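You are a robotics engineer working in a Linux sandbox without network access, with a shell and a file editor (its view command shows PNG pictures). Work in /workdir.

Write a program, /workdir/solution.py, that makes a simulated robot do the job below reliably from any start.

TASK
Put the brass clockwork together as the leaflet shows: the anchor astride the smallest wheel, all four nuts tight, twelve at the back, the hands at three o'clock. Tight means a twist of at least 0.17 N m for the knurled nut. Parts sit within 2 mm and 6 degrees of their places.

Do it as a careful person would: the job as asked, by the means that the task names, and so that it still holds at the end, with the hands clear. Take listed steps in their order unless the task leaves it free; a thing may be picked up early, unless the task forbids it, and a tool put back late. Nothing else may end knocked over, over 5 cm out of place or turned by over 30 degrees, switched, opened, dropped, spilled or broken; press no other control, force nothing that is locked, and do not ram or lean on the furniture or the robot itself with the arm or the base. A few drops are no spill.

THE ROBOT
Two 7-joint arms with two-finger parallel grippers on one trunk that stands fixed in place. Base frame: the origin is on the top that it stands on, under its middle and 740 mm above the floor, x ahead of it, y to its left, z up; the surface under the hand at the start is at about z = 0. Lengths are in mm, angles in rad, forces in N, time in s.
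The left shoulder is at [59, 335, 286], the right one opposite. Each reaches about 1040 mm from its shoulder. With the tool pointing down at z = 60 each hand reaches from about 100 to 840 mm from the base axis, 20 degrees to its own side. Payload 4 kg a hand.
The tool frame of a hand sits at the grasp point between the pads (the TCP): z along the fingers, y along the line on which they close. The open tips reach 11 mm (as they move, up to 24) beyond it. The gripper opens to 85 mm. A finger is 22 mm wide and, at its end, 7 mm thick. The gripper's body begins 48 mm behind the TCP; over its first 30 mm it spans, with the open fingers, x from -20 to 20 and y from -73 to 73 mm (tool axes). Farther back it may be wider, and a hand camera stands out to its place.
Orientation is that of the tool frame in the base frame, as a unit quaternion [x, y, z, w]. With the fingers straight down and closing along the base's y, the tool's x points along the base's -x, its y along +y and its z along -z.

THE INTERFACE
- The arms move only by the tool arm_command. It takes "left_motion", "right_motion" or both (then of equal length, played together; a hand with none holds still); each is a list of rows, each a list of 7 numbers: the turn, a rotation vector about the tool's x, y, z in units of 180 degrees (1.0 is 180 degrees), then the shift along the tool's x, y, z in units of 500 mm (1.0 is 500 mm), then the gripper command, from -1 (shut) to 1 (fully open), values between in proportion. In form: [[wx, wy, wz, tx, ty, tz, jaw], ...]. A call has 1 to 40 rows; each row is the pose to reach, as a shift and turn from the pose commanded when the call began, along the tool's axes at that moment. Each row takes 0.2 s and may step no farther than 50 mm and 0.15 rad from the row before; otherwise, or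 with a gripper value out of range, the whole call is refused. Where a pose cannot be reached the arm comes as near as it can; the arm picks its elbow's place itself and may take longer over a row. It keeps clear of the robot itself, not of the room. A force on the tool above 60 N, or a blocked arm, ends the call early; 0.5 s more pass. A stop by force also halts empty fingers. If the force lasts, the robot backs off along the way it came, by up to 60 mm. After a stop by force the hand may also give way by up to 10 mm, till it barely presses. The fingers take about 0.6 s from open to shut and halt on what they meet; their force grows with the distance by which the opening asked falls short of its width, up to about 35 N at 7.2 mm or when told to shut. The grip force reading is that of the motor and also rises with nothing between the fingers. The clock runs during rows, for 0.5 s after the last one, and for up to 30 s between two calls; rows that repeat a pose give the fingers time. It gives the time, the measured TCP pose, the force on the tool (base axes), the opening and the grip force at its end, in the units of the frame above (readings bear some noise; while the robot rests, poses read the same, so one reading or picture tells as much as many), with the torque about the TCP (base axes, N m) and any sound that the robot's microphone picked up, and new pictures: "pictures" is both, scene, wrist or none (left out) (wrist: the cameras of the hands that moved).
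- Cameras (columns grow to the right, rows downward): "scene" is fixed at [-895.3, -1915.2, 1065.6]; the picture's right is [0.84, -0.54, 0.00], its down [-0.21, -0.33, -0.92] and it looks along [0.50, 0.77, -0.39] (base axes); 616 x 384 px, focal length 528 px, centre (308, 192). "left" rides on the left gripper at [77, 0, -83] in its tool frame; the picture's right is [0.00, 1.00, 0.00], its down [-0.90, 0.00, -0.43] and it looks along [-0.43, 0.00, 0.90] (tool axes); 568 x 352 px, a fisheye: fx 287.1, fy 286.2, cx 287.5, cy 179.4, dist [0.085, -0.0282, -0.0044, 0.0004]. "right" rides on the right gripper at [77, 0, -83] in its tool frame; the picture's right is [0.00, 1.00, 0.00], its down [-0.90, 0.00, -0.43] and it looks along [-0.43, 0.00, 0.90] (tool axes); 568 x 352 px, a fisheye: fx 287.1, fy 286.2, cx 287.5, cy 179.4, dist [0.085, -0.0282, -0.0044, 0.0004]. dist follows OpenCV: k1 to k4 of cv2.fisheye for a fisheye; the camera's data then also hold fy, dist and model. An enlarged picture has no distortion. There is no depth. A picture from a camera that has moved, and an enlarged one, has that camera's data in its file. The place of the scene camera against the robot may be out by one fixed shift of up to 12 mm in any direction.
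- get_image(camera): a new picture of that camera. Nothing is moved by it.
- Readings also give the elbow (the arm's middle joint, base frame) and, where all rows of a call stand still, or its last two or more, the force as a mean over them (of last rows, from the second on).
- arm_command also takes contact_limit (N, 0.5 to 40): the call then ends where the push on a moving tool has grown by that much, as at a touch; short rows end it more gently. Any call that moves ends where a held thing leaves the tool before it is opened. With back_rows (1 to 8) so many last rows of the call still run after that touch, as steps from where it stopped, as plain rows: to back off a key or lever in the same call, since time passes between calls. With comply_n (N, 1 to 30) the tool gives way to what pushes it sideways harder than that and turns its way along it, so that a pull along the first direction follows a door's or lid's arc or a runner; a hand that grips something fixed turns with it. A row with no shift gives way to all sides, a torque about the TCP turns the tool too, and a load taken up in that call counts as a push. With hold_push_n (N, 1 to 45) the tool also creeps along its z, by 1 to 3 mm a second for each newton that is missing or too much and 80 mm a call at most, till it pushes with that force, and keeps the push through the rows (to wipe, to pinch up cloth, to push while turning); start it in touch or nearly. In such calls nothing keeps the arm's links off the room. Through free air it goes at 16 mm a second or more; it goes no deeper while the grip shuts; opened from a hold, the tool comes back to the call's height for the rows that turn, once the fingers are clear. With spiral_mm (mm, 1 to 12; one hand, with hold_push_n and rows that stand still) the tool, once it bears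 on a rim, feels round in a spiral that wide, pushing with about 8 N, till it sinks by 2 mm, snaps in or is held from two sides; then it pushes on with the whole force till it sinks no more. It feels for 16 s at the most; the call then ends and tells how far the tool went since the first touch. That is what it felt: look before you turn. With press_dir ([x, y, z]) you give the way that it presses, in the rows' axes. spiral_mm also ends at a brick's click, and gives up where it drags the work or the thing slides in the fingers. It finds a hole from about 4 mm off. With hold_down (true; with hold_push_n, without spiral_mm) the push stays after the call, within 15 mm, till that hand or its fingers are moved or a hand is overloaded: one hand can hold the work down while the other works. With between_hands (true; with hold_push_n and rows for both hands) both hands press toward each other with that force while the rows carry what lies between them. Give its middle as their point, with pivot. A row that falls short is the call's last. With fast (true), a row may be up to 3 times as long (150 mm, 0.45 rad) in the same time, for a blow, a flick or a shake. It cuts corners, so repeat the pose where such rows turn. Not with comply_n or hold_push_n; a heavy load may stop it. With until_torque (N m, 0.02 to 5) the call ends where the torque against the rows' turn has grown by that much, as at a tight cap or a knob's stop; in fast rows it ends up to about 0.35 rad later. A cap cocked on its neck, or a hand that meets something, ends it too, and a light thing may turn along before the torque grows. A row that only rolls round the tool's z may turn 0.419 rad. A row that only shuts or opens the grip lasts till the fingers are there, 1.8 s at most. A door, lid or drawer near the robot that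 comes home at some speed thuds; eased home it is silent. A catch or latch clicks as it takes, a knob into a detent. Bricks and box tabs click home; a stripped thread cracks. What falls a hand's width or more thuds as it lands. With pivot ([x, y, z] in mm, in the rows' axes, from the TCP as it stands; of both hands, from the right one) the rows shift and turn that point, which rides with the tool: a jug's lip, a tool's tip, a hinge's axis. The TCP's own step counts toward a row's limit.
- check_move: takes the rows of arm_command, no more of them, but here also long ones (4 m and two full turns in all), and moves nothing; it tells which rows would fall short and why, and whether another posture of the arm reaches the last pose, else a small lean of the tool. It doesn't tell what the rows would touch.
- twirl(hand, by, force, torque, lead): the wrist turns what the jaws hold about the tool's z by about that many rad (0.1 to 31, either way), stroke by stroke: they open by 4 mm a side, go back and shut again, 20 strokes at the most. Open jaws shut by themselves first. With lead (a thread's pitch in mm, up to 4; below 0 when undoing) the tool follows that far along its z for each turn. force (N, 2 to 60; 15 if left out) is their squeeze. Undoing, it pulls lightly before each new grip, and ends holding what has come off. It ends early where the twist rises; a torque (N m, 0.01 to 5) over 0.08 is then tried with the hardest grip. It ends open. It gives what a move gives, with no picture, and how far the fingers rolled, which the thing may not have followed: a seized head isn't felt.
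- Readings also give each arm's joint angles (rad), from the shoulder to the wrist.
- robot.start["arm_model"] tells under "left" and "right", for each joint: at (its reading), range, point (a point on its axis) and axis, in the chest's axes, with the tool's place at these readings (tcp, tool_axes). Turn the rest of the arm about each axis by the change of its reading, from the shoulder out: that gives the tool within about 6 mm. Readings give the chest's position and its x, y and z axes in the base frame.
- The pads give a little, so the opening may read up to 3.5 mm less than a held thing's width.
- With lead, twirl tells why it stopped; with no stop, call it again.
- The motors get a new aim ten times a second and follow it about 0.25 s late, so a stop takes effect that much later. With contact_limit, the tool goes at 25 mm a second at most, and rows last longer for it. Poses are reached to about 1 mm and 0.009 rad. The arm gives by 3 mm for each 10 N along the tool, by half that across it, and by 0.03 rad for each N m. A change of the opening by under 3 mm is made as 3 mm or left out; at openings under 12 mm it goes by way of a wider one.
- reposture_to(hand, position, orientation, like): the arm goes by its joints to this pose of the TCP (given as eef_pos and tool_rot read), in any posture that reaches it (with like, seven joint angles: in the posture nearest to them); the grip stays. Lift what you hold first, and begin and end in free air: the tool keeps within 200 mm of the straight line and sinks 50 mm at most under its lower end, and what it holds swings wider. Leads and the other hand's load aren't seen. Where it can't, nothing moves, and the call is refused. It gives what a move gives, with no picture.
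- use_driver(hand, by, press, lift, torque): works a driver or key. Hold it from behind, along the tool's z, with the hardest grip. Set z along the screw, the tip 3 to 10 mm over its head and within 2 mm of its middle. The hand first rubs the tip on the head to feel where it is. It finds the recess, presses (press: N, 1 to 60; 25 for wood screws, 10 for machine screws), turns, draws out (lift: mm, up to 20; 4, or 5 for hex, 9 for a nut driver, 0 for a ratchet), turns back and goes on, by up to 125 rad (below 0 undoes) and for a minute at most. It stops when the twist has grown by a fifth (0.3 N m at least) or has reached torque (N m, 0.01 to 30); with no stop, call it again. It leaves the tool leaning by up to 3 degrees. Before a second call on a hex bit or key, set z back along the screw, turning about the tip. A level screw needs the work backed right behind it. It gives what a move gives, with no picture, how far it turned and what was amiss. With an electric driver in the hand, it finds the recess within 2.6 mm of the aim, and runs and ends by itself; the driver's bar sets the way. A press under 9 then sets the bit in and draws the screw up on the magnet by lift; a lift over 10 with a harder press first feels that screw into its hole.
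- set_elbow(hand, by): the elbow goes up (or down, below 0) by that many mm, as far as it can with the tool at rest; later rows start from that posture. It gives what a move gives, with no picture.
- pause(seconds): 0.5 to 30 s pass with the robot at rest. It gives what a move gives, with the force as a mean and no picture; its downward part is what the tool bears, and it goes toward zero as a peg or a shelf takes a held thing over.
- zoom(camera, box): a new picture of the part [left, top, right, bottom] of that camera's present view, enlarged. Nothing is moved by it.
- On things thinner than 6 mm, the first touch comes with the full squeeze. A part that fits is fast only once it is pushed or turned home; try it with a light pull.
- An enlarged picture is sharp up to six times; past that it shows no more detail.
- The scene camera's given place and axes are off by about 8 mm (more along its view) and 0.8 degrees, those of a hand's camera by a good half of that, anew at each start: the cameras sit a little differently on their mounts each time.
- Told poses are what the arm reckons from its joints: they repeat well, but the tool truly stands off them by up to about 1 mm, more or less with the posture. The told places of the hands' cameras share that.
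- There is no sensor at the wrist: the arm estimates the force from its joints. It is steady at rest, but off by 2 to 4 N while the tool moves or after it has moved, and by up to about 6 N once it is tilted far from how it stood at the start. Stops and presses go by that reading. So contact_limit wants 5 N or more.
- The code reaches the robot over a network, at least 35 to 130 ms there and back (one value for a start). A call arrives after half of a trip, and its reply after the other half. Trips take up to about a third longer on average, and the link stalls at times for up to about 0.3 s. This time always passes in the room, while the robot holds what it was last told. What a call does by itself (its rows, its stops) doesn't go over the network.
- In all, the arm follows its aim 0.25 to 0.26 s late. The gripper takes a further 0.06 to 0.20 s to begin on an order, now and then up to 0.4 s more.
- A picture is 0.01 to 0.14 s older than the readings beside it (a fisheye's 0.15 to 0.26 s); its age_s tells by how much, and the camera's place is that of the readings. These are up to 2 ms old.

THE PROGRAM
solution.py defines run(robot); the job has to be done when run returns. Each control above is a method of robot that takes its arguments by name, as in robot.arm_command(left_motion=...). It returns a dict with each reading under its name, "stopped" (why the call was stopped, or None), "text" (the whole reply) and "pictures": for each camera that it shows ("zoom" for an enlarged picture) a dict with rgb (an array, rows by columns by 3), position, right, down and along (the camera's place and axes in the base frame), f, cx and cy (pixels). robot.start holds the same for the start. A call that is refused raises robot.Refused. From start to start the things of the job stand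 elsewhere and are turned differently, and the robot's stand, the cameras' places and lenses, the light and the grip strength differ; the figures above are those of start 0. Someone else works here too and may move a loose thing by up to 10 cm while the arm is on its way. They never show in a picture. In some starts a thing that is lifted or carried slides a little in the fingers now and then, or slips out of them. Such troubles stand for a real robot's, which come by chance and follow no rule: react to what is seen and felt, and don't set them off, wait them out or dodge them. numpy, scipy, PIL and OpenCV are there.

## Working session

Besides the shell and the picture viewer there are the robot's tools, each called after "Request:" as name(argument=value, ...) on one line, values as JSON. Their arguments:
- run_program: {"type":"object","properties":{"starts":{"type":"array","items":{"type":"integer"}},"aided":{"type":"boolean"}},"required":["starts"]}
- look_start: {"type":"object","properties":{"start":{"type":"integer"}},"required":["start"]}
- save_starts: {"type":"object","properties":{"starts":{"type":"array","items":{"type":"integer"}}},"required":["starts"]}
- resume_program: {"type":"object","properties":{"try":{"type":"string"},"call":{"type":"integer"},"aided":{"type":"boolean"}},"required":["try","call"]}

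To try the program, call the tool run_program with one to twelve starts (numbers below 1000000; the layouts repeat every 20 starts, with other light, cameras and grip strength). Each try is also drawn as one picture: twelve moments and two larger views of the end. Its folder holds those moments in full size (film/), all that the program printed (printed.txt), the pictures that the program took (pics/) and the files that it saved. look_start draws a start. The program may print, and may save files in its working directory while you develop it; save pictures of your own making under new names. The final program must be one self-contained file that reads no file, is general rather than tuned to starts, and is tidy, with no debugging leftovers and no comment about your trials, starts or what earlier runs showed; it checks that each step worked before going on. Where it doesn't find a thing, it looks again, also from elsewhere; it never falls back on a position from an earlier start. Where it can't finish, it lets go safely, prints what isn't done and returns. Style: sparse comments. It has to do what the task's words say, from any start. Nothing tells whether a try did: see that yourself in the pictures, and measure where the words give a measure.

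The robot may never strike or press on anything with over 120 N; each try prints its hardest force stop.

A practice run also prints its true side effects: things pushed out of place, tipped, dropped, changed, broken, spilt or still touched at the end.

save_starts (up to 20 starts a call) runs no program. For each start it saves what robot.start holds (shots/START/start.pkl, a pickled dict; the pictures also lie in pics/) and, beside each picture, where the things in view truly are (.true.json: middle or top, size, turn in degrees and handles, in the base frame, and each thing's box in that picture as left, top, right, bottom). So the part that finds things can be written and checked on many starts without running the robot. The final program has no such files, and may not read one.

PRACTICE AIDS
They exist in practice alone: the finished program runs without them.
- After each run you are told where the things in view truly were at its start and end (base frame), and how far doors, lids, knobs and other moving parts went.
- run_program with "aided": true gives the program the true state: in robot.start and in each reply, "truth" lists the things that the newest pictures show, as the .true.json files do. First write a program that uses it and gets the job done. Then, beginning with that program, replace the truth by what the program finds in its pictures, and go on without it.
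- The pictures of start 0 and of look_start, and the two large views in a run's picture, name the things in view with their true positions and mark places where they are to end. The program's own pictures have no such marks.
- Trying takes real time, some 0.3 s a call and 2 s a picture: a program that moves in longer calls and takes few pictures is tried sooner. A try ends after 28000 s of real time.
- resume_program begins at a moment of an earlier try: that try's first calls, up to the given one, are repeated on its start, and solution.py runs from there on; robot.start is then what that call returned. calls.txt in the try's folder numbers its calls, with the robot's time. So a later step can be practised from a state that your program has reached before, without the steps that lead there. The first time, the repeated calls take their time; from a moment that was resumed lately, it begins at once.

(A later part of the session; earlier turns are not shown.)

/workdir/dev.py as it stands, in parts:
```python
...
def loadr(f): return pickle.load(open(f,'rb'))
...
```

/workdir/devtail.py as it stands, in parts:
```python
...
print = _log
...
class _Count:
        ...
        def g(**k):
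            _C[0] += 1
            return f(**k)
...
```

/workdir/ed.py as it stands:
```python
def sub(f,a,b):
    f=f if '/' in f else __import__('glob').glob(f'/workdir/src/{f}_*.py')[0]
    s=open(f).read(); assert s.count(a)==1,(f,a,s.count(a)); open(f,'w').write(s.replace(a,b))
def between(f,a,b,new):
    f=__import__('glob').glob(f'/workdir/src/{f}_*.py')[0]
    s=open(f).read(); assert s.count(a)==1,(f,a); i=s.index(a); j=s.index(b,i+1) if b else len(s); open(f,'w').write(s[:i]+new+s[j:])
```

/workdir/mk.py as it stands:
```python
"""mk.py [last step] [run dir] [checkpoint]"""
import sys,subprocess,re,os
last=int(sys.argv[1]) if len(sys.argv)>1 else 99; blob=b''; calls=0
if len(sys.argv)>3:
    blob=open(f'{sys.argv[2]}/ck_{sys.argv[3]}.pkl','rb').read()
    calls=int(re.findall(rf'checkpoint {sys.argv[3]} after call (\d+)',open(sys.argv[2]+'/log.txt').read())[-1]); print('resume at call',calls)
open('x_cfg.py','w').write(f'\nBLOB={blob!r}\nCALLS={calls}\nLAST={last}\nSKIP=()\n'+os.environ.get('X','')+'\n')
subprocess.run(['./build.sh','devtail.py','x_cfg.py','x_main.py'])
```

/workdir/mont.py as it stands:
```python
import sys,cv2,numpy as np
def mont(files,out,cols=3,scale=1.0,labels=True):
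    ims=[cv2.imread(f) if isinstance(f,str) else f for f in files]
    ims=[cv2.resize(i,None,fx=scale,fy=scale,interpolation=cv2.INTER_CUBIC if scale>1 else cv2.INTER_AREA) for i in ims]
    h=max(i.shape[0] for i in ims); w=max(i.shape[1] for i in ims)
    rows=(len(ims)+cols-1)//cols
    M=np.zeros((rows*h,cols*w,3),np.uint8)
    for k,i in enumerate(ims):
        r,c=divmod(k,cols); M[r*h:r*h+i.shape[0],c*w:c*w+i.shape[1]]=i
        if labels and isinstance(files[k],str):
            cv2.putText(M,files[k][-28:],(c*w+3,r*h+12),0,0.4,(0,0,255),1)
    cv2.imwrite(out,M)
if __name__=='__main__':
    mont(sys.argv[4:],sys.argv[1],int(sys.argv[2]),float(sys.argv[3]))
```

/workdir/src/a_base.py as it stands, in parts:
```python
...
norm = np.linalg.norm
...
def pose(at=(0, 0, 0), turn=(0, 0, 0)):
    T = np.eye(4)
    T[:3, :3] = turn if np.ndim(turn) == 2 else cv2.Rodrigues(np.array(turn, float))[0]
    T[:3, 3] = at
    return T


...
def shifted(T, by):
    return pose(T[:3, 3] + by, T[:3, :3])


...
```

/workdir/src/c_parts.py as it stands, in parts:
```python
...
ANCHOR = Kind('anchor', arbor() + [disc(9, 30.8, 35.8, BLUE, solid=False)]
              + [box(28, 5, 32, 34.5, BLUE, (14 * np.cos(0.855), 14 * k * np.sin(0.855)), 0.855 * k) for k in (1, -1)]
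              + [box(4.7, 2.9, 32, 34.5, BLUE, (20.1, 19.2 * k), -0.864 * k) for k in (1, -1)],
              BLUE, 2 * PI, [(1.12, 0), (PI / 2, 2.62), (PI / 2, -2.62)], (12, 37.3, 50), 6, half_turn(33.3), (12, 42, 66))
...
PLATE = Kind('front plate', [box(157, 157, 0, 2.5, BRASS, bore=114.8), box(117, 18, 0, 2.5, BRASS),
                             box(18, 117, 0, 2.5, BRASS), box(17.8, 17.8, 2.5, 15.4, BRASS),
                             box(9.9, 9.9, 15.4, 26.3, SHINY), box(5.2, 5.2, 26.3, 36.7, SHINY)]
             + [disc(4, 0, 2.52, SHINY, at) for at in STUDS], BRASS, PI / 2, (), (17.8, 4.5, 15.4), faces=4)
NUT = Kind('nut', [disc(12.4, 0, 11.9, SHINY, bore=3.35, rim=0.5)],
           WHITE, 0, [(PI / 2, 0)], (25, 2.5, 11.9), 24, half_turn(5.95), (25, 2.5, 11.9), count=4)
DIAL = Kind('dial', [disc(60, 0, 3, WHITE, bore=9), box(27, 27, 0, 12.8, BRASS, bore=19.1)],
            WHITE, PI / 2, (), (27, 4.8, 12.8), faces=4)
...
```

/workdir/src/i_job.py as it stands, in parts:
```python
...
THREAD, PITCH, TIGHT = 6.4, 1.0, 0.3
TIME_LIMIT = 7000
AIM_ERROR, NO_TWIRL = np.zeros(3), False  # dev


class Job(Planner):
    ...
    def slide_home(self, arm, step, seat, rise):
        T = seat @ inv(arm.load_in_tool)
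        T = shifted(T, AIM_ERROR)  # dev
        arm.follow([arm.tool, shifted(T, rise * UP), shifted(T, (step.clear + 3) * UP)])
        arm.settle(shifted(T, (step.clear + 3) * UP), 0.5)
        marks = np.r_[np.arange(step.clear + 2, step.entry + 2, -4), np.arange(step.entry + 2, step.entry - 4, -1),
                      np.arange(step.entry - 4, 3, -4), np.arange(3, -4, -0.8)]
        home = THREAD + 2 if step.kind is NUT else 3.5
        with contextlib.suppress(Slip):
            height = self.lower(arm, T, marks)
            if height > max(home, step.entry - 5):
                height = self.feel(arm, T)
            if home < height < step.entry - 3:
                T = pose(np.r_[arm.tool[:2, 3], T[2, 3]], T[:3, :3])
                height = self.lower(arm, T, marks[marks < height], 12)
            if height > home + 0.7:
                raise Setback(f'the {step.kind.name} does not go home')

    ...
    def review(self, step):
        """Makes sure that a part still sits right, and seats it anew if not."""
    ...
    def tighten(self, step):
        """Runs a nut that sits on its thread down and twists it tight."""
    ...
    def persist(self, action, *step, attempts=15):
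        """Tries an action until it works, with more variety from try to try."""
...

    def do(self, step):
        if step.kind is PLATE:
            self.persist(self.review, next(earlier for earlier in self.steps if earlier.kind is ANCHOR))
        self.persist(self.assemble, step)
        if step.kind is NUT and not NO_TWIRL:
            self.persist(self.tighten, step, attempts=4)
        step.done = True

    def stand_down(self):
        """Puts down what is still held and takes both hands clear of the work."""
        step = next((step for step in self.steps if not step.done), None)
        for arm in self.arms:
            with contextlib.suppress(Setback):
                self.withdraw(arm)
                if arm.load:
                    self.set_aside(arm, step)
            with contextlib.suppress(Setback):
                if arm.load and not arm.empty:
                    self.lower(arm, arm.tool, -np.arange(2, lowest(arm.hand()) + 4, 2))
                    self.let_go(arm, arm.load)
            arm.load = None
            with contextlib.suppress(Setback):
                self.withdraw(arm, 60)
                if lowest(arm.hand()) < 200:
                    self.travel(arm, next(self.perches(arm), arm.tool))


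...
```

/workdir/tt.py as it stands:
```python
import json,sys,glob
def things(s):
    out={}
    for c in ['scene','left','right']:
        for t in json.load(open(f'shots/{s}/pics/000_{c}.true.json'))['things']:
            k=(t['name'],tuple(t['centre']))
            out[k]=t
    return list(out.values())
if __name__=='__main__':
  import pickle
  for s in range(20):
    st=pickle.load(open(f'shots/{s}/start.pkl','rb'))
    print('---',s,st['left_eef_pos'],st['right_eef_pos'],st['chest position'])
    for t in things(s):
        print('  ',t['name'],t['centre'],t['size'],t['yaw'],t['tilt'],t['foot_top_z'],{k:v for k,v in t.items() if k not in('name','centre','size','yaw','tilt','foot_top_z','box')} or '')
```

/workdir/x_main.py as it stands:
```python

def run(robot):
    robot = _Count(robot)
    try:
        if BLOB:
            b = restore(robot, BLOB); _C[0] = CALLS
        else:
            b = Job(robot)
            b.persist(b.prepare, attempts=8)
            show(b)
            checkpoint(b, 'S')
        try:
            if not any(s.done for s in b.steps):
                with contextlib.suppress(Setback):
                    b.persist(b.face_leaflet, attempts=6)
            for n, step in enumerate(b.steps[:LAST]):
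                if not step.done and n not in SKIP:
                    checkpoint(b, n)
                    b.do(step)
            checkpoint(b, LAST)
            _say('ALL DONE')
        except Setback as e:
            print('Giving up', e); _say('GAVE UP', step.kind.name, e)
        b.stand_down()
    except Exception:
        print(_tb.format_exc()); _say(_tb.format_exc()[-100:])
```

```bash
cd /workdir; ./lg 026 | cut -c1-230 | head -120
```

```text
 693.4   571 == checkpoint 10 after call 346
 693.4   572 plan nut: direct 2.9 relay inf
 702.1   579 nut: share 0.82 presence 1.00 tilt 0.000 moved [ 0.18  0.41  1.6   0.01 -0.02 -0.  ]
 704.7   581 nut: share 0.77 presence 1.00 tilt 0.000 moved [ 0.03  0.18  0.87  0.   -0.   -0.  ]
 704.7   581 grip: right last True lean 0.00 tool 0.00
 710.5   585 gripped 24.9 22.2 [-0.7, 1.9, 1.3] [-0.09 -0.34 -0.18  0.01 -0.    0.  ]
 714.5   590 nut in hand: share 0.71 0.71 moved [ 0.31 -0.52  0.1   0.    0.01 -0.  ]
 714.5   591 block: share 0.75 moved [ 0.33  0.52  0.14 -0.   -0.   -4.99]
 714.5   592 guide: share 0.75 moved [-0.19  0.3   0.   -0.   -0.    0.18]
 720.4   600 lowered True [ 0.68 -0.01  8.15 -0.01  0.    0.  ] [1.0, -0.5, -0.3]
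 723.4   605 nut: share 0.79 presence 0.99 tilt 0.000 moved [ 0.07  0.34  1.   -0.    0.   -0.  ]
 723.4   605 confirm [ 0.07  0.34  1.   -0.    0.    0.  ]
 725.3   607 nut: share 0.80 presence 0.99 tilt 0.000 moved [-0.33 -0.2   0.98 -0.    0.   -0.  ]
 790.1   744 twirl 16.005 None [-0.2  -1.75 -1.77  0.01 -0.02  2.84] [1.246, 0.649, 0.906, 1.89, -0.656, 0.927, -2.951] ['fingers rolled: 16.005', 'strokes: 6']
 863.4   890 twirl 15.882 None [-0.6  -1.65 -3.52  0.01  0.   -0.18] [1.306, 0.703, 1.011, 1.897, -0.737, 0.969, -3.058] ['fingers rolled: 15.882', 'strokes: 6']
 921.9  1006 twirl 6.283 the twist at the wrist rose to the torque asked for [-0.8  -1.45 -1.49 -0.01 -0.    2.81] [0.808, 0.524, 0.211, 1.878, -0.148, 0.754, -0.815] ['f
 923.3  1007 == checkpoint 11 after call 377
 923.3  1009 plan nut: direct 4.1 relay inf
 938.1  1020 nut: share 0.78 presence 1.00 tilt 0.000 moved [ 0.95 -0.01  2.04 -0.01  0.01  0.  ]
 941.0  1022 nut: share 0.82 presence 0.99 tilt 0.000 moved [ 0.64  0.12  1.45 -0.   -0.    0.  ]
 941.0  1022 grip: left last True lean 0.00 tool 0.00
 946.6  1025 gripped 24.9 21.9 [-0.9, 0.3, 0.6] [ 0.24  0.33  0.64  0.   -0.    0.  ]
 956.3  1036 nut in hand: share 0.69 0.69 moved [ 0.08  0.16  0.14  0.    0.02 -0.  ]
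 956.3  1037 block: share 0.67 moved [-0.75 -2.67 -0.09  0.    0.    1.19]
 956.3  1038 guide: share 0.64 moved [-0.01 -0.28 -0.01  0.    0.   -0.46]
 965.2  1053 lowered True [ 0.91  0.01  9.28 -0.01  0.    0.  ] [-0.3, -1.0, 0.8]
 982.4  1102 felt [ 2.61 -1.59  4.78  0.    0.01 -0.07] [0.6, 2.1, 10.6] ['the left tool went since the first touch: [1.8, -1.5, -4.3]']
 986.1  1108 nut: share 0.79 presence 0.99 tilt 0.000 moved [ 0.61 -0.14  1.64  0.   -0.    0.  ]
 986.1  1108 confirm [ 0.61 -0.14  1.64 -0.    0.   -0.07]
 988.1  1110 nut: share 0.78 presence 1.00 tilt 0.000 moved [-0.27  0.06  1.53  0.    0.    0.  ]
1052.8  1233 twirl 16.005 None [-0.14  0.58 -2.43  0.01  0.    2.84] [0.033, 0.791, -1.028, 1.815, 0.791, 1.016, 2.592] ['fingers rolled: 16.005', 'strokes: 6']
1123.8  1361 twirl 16.005 None [ 0.16  0.28 -2.79 -0.01  0.01 -0.3 ] [-0.003, 0.853, -1.115, 1.808, 0.862, 1.072, 2.834] ['fingers rolled: 16.005', 'strokes: 6']
1164.3  1431 twirl 6.021 the twist at the wrist rose to the torque asked for [ 0.26  0.48 -0.94 -0.   -0.    0.91] [0.096, 0.731, -0.895, 1.824, 0.703, 0.935, 2.058] ['fi
1165.7  1432 == checkpoint 12 after call 414
1165.7  1433 plan nut: direct 3.1 relay inf
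1181.6  1445 nut: share 0.84 presence 1.00 tilt 0.000 moved [-0.16 -0.35  2.23  0.    0.01 -0.  ]
1186.8  1449 nut: share 0.79 presence 1.00 tilt 0.000 moved [-0.06 -0.08 -0.38  0.    0.   -0.  ]
1186.8  1449 grip: left last True lean 0.00 tool 0.00
1192.8  1453 gripped 24.9 21.8 [-0.2, 1.3, 0.7] [ 0.54 -0.16 -0.   -0.01 -0.    0.  ]
1202.9  1464 nut in hand: share 0.72 0.72 moved [ 0.37  0.03  0.03  0.   -0.    0.  ]
1202.9  1465 block: share 0.72 moved [ 1.07  0.08  0.03  0.    0.   -1.87]
1202.9  1466 guide: share 0.64 moved [ 0.07  0.08  0.01 -0.    0.   -0.24]
1210.4  1474 lowered True [-0.5   0.01  7.6  -0.01 -0.01 -0.  ] [-0.2, -2.0, 0.2]
1213.6  1477 nut: share 0.79 presence 1.00 tilt 0.000 moved [ 0.15 -0.33  1.42  0.    0.    0.  ]
1213.6  1477 confirm [ 0.15 -0.33  1.42 -0.    0.   -0.  ]
1215.6  1479 nut: share 0.79 presence 1.00 tilt 0.000 moved [-0.28 -0.07  1.75  0.    0.    0.  ]
1280.4  1600 twirl 16.005 None [ 0.22  0.5  -0.66  0.01 -0.01  2.84] [0.091, 0.759, -1.257, 2.105, 0.894, 0.993, 2.665] ['fingers rolled: 16.005', 'strokes: 6']
1352.0  1750 twirl 16.005 None [-0.08  0.9  -3.81 -0.01  0.01 -0.3 ] [0.059, 0.841, -1.339, 2.119, 0.977, 1.047, 2.885] ['fingers rolled: 16.005', 'strokes: 6']
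1392.5  1864 twirl 6.021 the twist at the wrist rose to the torque asked for [-0.48  0.7  -0.86 -0.   -0.    0.94] [0.145, 0.672, -1.121, 2.128, 0.826, 0.874, 2.105] ['fi
1393.9  1865 == checkpoint 13 after call 450
1393.9  1867 plan nut: direct 4.2 relay inf
1406.9  1880 nut: share 0.82 presence 1.00 tilt 0.000 moved [ 0.03  0.56  1.58  0.03 -0.02 -0.  ]
1409.9  1883 nut: share 0.82 presence 1.00 tilt 0.000 moved [ 0.14 -0.14  0.54  0.   -0.   -0.  ]
1409.9  1883 grip: right last True lean 0.15 tool 0.15
1417.4  1890 gripped 23.1 22.1 [-0.6, 1.1, 0.7] [ 0.12  0.51 -0.33 -0.01  0.    0.01]
1428.5  1906 nut in hand: share 0.74 0.74 moved [ 0.03 -0.37 -0.03  0.   -0.01 -0.  ]
1428.5  1908 block: share 0.74 moved [ 0.84  2.2  -0.02 -0.    0.   -4.23]
1428.5  1909 guide: share 0.63 moved [ 0.04 -0.06  0.01  0.   -0.    0.16]
1437.0  1923 lowered True [ 0.42  0.46  8.03 -0.   -0.   -0.  ] [0.6, 0.3, 1.8]
1440.0  1928 nut: share 0.79 presence 1.00 tilt 0.000 moved [-0.04  0.46  0.86 -0.   -0.    0.  ]
1440.0  1928 confirm [-0.04  0.46  0.86 -0.    0.   -0.  ]
1442.2  1931 nut: share 0.80 presence 0.99 tilt 0.000 moved [-0.17 -0.23  1.06 -0.    0.   -0.  ]
1506.8  2121 twirl 16.005 None [-1.2  -1.75 -2.58  0.01  0.01  2.86] [1.618, 0.497, 0.969, 2.175, -0.599, 0.775, -2.915] ['fingers rolled: 16.005', 'strokes: 6']
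1580.0  2330 twirl 16.005 None [-0.6  -1.55 -2.73 -0.01 -0.01 -0.29] [1.73, 0.585, 1.15, 2.187, -0.728, 0.836, -3.068] ['fingers rolled: 16.005', 'strokes: 6']
1620.4  2456 twirl 6.021 the twist at the wrist rose to the torque asked for [-0.5  -1.35 -1.09  0.   -0.01  1.16] [1.564, 0.464, 0.876, 2.196, -0.56, 0.707, -2.1] ['fing
1621.8  2458 == checkpoint 14 after call 485
1621.8  2458 plan dial: direct 3.8 relay inf
1631.5  2469 dial: share 0.83 presence 0.94 tilt 0.000 moved [ 0.41 -0.22  1.08  0.24 -0.11  4.71]
1631.5  2469 plan dial: direct 2.3 relay inf
1638.0  2477 dial: share 0.76 presence 0.93 tilt 0.000 moved [ 0.46 -0.28 -0.4   0.    0.   -2.12]
1638.0  2477 grip: left last True lean 0.00 tool 0.00
1643.7  2482 gripped 26.8 22.0 [-1.5, 0.0, 1.3] [-0.44  0.25  0.1  -0.   -0.   -0.  ]
1661.0  2507 dial in hand: share 0.77 0.77 moved [-0.19  0.54 -0.57  0.   -0.04  0.29]
1661.0  2508 front plate: share 0.85 moved [-1.64 -1.33  0.28  0.   -0.   12.8 ]
1661.0  2510 guide: share 0.65 moved [ 0.06 -0.21  0.    0.    0.   -0.01]
1670.2  2529 lowered True [-0.03  0.23  1.09  0.01 -0.    0.  ] [0.5, 1.1, -0.7]
1673.2  2535 dial: share 0.96 presence 0.95 tilt 0.000 moved [ 0.12  0.15  0.91  0.    0.   -0.68]
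1673.2  2535 confirm [ 0.12  0.15  0.91 -0.    0.   -0.  ]
1673.2  2535 == checkpoint 15 after call 510
1673.2  2535 plan hour hand: direct 5.5 relay inf
1688.8  2550 flip test 0.65 0.52
1688.8  2550 hour hand: share 0.65 presence 0.99 tilt 0.000 moved [-0.   -0.16  1.2  -0.02  0.02  1.13]
1692.0  2554 flip test 0.64 0.27
1692.0  2554 hour hand: share 0.64 presence 1.00 tilt 0.000 moved [ 0.03 -0.35  1.31  0.    0.    6.45]
1692.0  2554 grip: right last True lean 0.15 tool 0.15
1697.9  2559 gripped 18.0 21.7 [0.0, 0.0, 1.0] [-0.29 -0.07 -0.08 -0.01  0.   -0.  ]
1705.5  2570 hour hand in hand: share 0.66 0.77 moved [ -0.78   0.79   1.67   7.93 -19.56   7.97]
1705.5  2572 front plate: share 0.89 moved [-0.21  1.45  0.13  0.   -0.   -0.05]
1705.5  2573 guide: share 0.67 moved [-0.26  0.02  0.04  0.   -0.   -0.06]
1717.0  2598 lowered True [ 0.5  -0.6   0.34 -0.    0.   -0.  ] [0.7, 1.4, 1.7]
1720.0  2604 flip test 0.68 0.59
1720.0  2604 hour hand: share 0.68 presence 0.90 tilt 0.000 moved [0.12 2.46 5.62 0.   0.   0.18]
1720.0  2604 confirm [ 0.12  2.46  5.62 -0.    0.   -0.  ]
1723.8  2608 hour hand: share 0.75 presence 0.97 tilt 0.048 moved [  0.33  -0.28  -0.13 -47.84  -2.79   7.29]
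1723.8  2608 confirm [ 0.33 -0.28 -0.13 -0.05 -0.    0.  ]
1723.8  2608 == checkpoint 16 after call 538
1723.8  2609 plan minute hand: direct 2.5 relay inf
1728.9  2615 minute hand: share 0.72 presence 1.00 tilt 0.000 moved [-0.4   0.18 -0.08 -0.08  0.03 -3.38]
1731.2  2617 minute hand: share 0.75 presence 1.00 tilt 0.000 moved [ 0.72 -0.27  2.54 -0.   -0.   -2.17]
1731.2  2617 grip: left last True lean 0.00 tool 0.00
1736.9  2622 gripped 14.1 22.1 [0.4, -0.3, 0.2] [-0.11 -0.35  0.25  0.   -0.01  0.01]
1748.8  2637 minute hand in hand: share 0.64 0.80 moved [ -1.29   0.73   2.23  14.14 -30.38  -8.83]
1748.8  2638 front plate: share 0.91 moved [ 0.38 -1.59  0.19  0.01  0.    0.36]
1748.8  2639 guide: share 0.72 moved [ 0.24 -0.13 -0.01  0.    0.    0.08]
1753.8  2648 lowered True [ 0.2   0.11  9.65  0.    0.   -0.  ] [-0.8, 0.3, -0.8]
1759.2  2678 felt [-2.1   0.01 -0.85 -0.   -0.   -0.  ] [0.8, -1.3, -0.3] ['the left tool went since the first touch: [-2.2, -0.1, -10.5]', 'stopped in row 3 (left hand):
1762.2  2684 minute hand: share 0.74 presence 1.00 tilt 0.000 moved [-1.81  0.26 -1.27 -0.    0.    4.32]
1762.2  2684 confirm [-1.81  0.26 -1.27 -0.   -0.    0.  ]
1762.2  2684 == checkpoint 99 after call 561
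```

View /workdir/runs/026_start60/film.png

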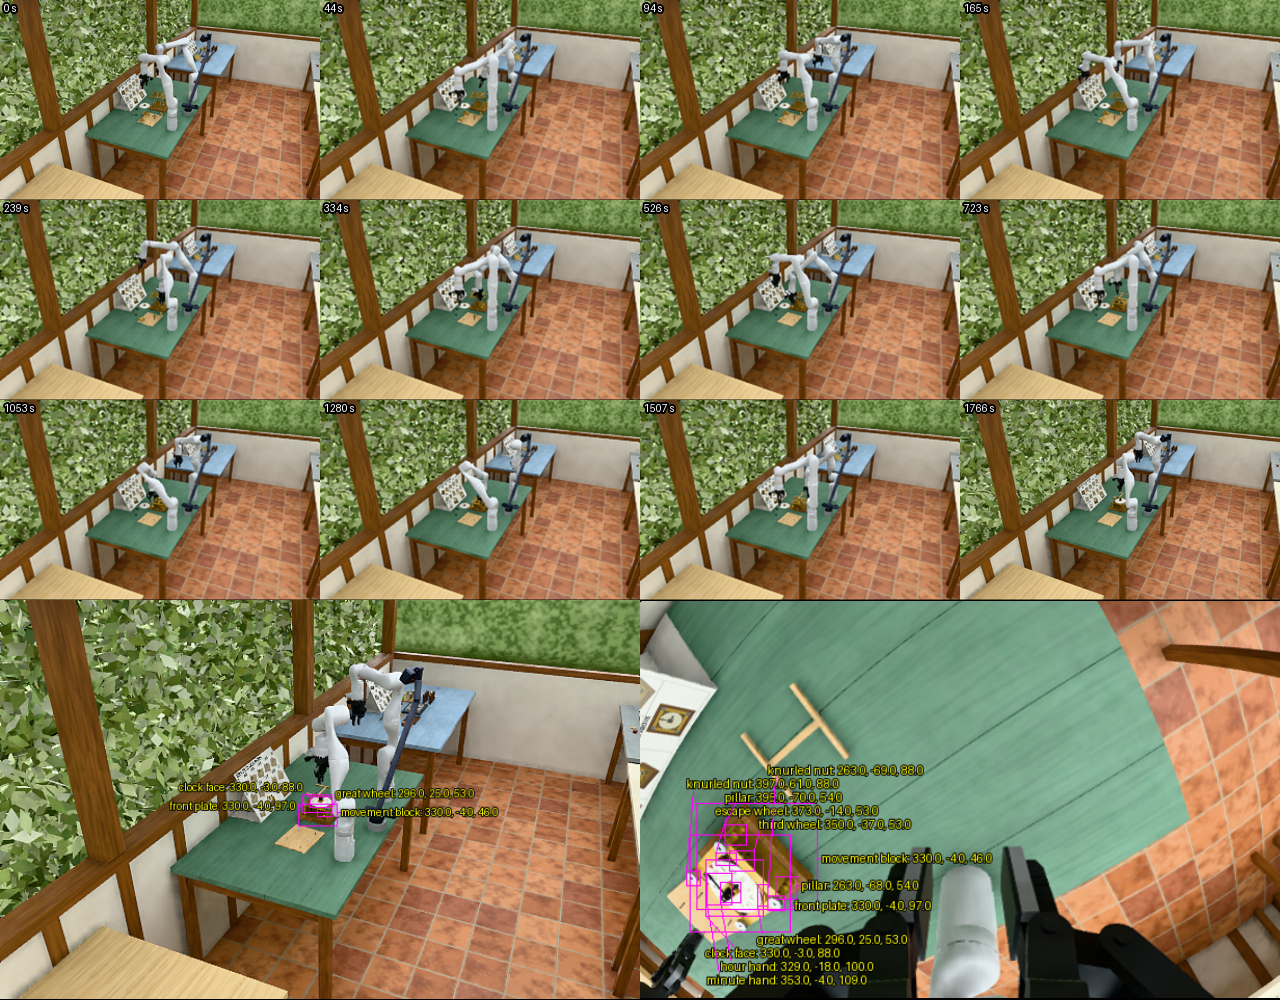

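```bash
cd /workdir; cat > q6.py <<'E'
from dev import *
import re,sys
rows=[]
for R in sorted(glob.glob('runs/024*')+glob.glob('runs/026*')):
    L=open(R+'/log.txt').read().split('\n'); z=None; lastv=None; kind=None; g=None; appr=None
    for i,l in enumerate(L):
        m=re.search(r'\[v(\d+) approach',l)
        if m: appr=int(m[1]); mv=None
        m=re.search(r'\d ([a-z ]+): share .* moved \[([^\]]*)\]',l)
        if m and appr and mv is None: mv=np.array(m[2].split(),float); kind=m[1].strip()
        m=re.search(r'in hand: share (\S+) (\S+) moved \[([^\]]*)\]',l)
        if m: g=np.array(m[3].split(),float)
        m=re.search(r'lowered (\w+) \[([^\]]*)\]',l)
        if m and appr and 'guide' in L[i-1] and g is not None:
            d=loadr(f'{R}/v{appr:03d}.pkl'); T=pose(d['readings'][d['side']+'_eef_pos'])
            c=min((t for t in d['things'] if t[0]==kind),key=lambda t:norm((t[1]-T)[:2,3]))
            z=c[1][2,3]+mv[2]; z=z-8 if z>6 else z
            h=float(m[2].split()[2])-(6.4 if kind=='nut' else 0); f=re.search(r'felt \[([^\]]*)\]',L[i+1])
            rows.append((kind,R[-2:],z,g[2],h,None if not f else np.array(f[1].split(),float)[:3])); appr=None
for k in dict.fromkeys(r[0] for r in rows):
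    a=np.array([r[2:5] for r in rows if r[0]==k and r[5] is None and abs(r[4])<6])
    if len(a): print(k,len(a),'z est',a[:,0].mean().round(1),a[:,0].std().round(1),'gauge dz',a[:,1].mean().round(1),'contact',a[:,2].mean().round(1),a[:,2].std().round(1),'contact-(z-g)',(a[:,2]-a[:,0]+a[:,1]).mean().round(1),(a[:,2]-a[:,0]+a[:,1]).std().round(1))
for r in rows:
    if r[5] is not None: print(r[0],r[1],'z %.1f g %.1f h %.1f'%r[2:5],r[5])
print(len(rows))
E
python q6.py
```

```text
great wheel 12 z est 1.8 0.9 gauge dz 0.3 contact 1.7 0.4 contact-(z-g) 0.2 1.2
centre wheel 12 z est 2.3 0.8 gauge dz 1.1 contact 1.2 1.2 contact-(z-g) 0.0 1.9
third wheel 11 z est 1.5 1.1 gauge dz 0.5 contact 1.5 1.0 contact-(z-g) 0.5 2.1
escape wheel 11 z est 2.0 0.4 gauge dz 0.2 contact 1.5 0.7 contact-(z-g) -0.2 0.6
anchor 12 z est 3.7 5.6 gauge dz 1.0 contact 1.1 0.7 contact-(z-g) -1.6 5.6
pillar 41 z est 1.9 0.5 gauge dz 0.2 contact 1.3 0.7 contact-(z-g) -0.3 0.6
nut 7 z est 1.3 0.8 gauge dz 0.4 contact 1.3 0.7 contact-(z-g) 0.4 1.2
dial 1 z est 1.0 0.0 gauge dz -0.6 contact 1.1 0.0 contact-(z-g) -0.5 0.0
hour hand 1 z est 2.5 0.0 gauge dz 1.7 contact 0.3 0.0 contact-(z-g) -0.5 0.0
pillar 79 z 1.5 g 0.4 h 64.0 [ 1.06 -0.18  1.05]
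nut 60 z 3.5 g 0.1 h 2.9 [ 2.61 -1.59  4.78]
minute hand 60 z 2.5 g 2.2 h 9.7 [-2.1   0.01 -0.85]
113
```

```bash
cd /workdir; python - <<'E'
from ed import *
sub('i',"home = THREAD + 2 if step.kind is NUT else 3.5","home = 3.5 + THREAD * (step.kind is NUT)")
between('i',"    def do(self, step):","    def stand_down",'''    def fasten(self, step):
        if not step.screwed:
            self.review(step)
        self.tighten(step)

    def do(self, step):
        """Does a step, after going once more over what its part will cover."""
        for earlier in self.steps:
            if step.kind is PLATE and earlier.kind is ANCHOR:
                self.persist(self.review, earlier)
            if step.kind is DIAL and earlier.kind is NUT:
                self.persist(self.tighten, earlier, attempts=3)
        self.persist(self.fasten if step.kind is NUT else self.assemble, step)
        step.done = True

''')
sub('i',"AIM_ERROR, NO_TWIRL = np.zeros(3), False  # dev\n","")
sub('i',"        T = shifted(T, AIM_ERROR)  # dev\n","")
E
X="TIME_LIMIT=3500" python mk.py; timeout 200 python mock.py cks/start61/ck_S.pkl
```

```text
## cks/start61/ck_S.pkl FAILED nut cpu 44 sim 428 relays 1
    == 13 Setback: no grip on the nut
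```

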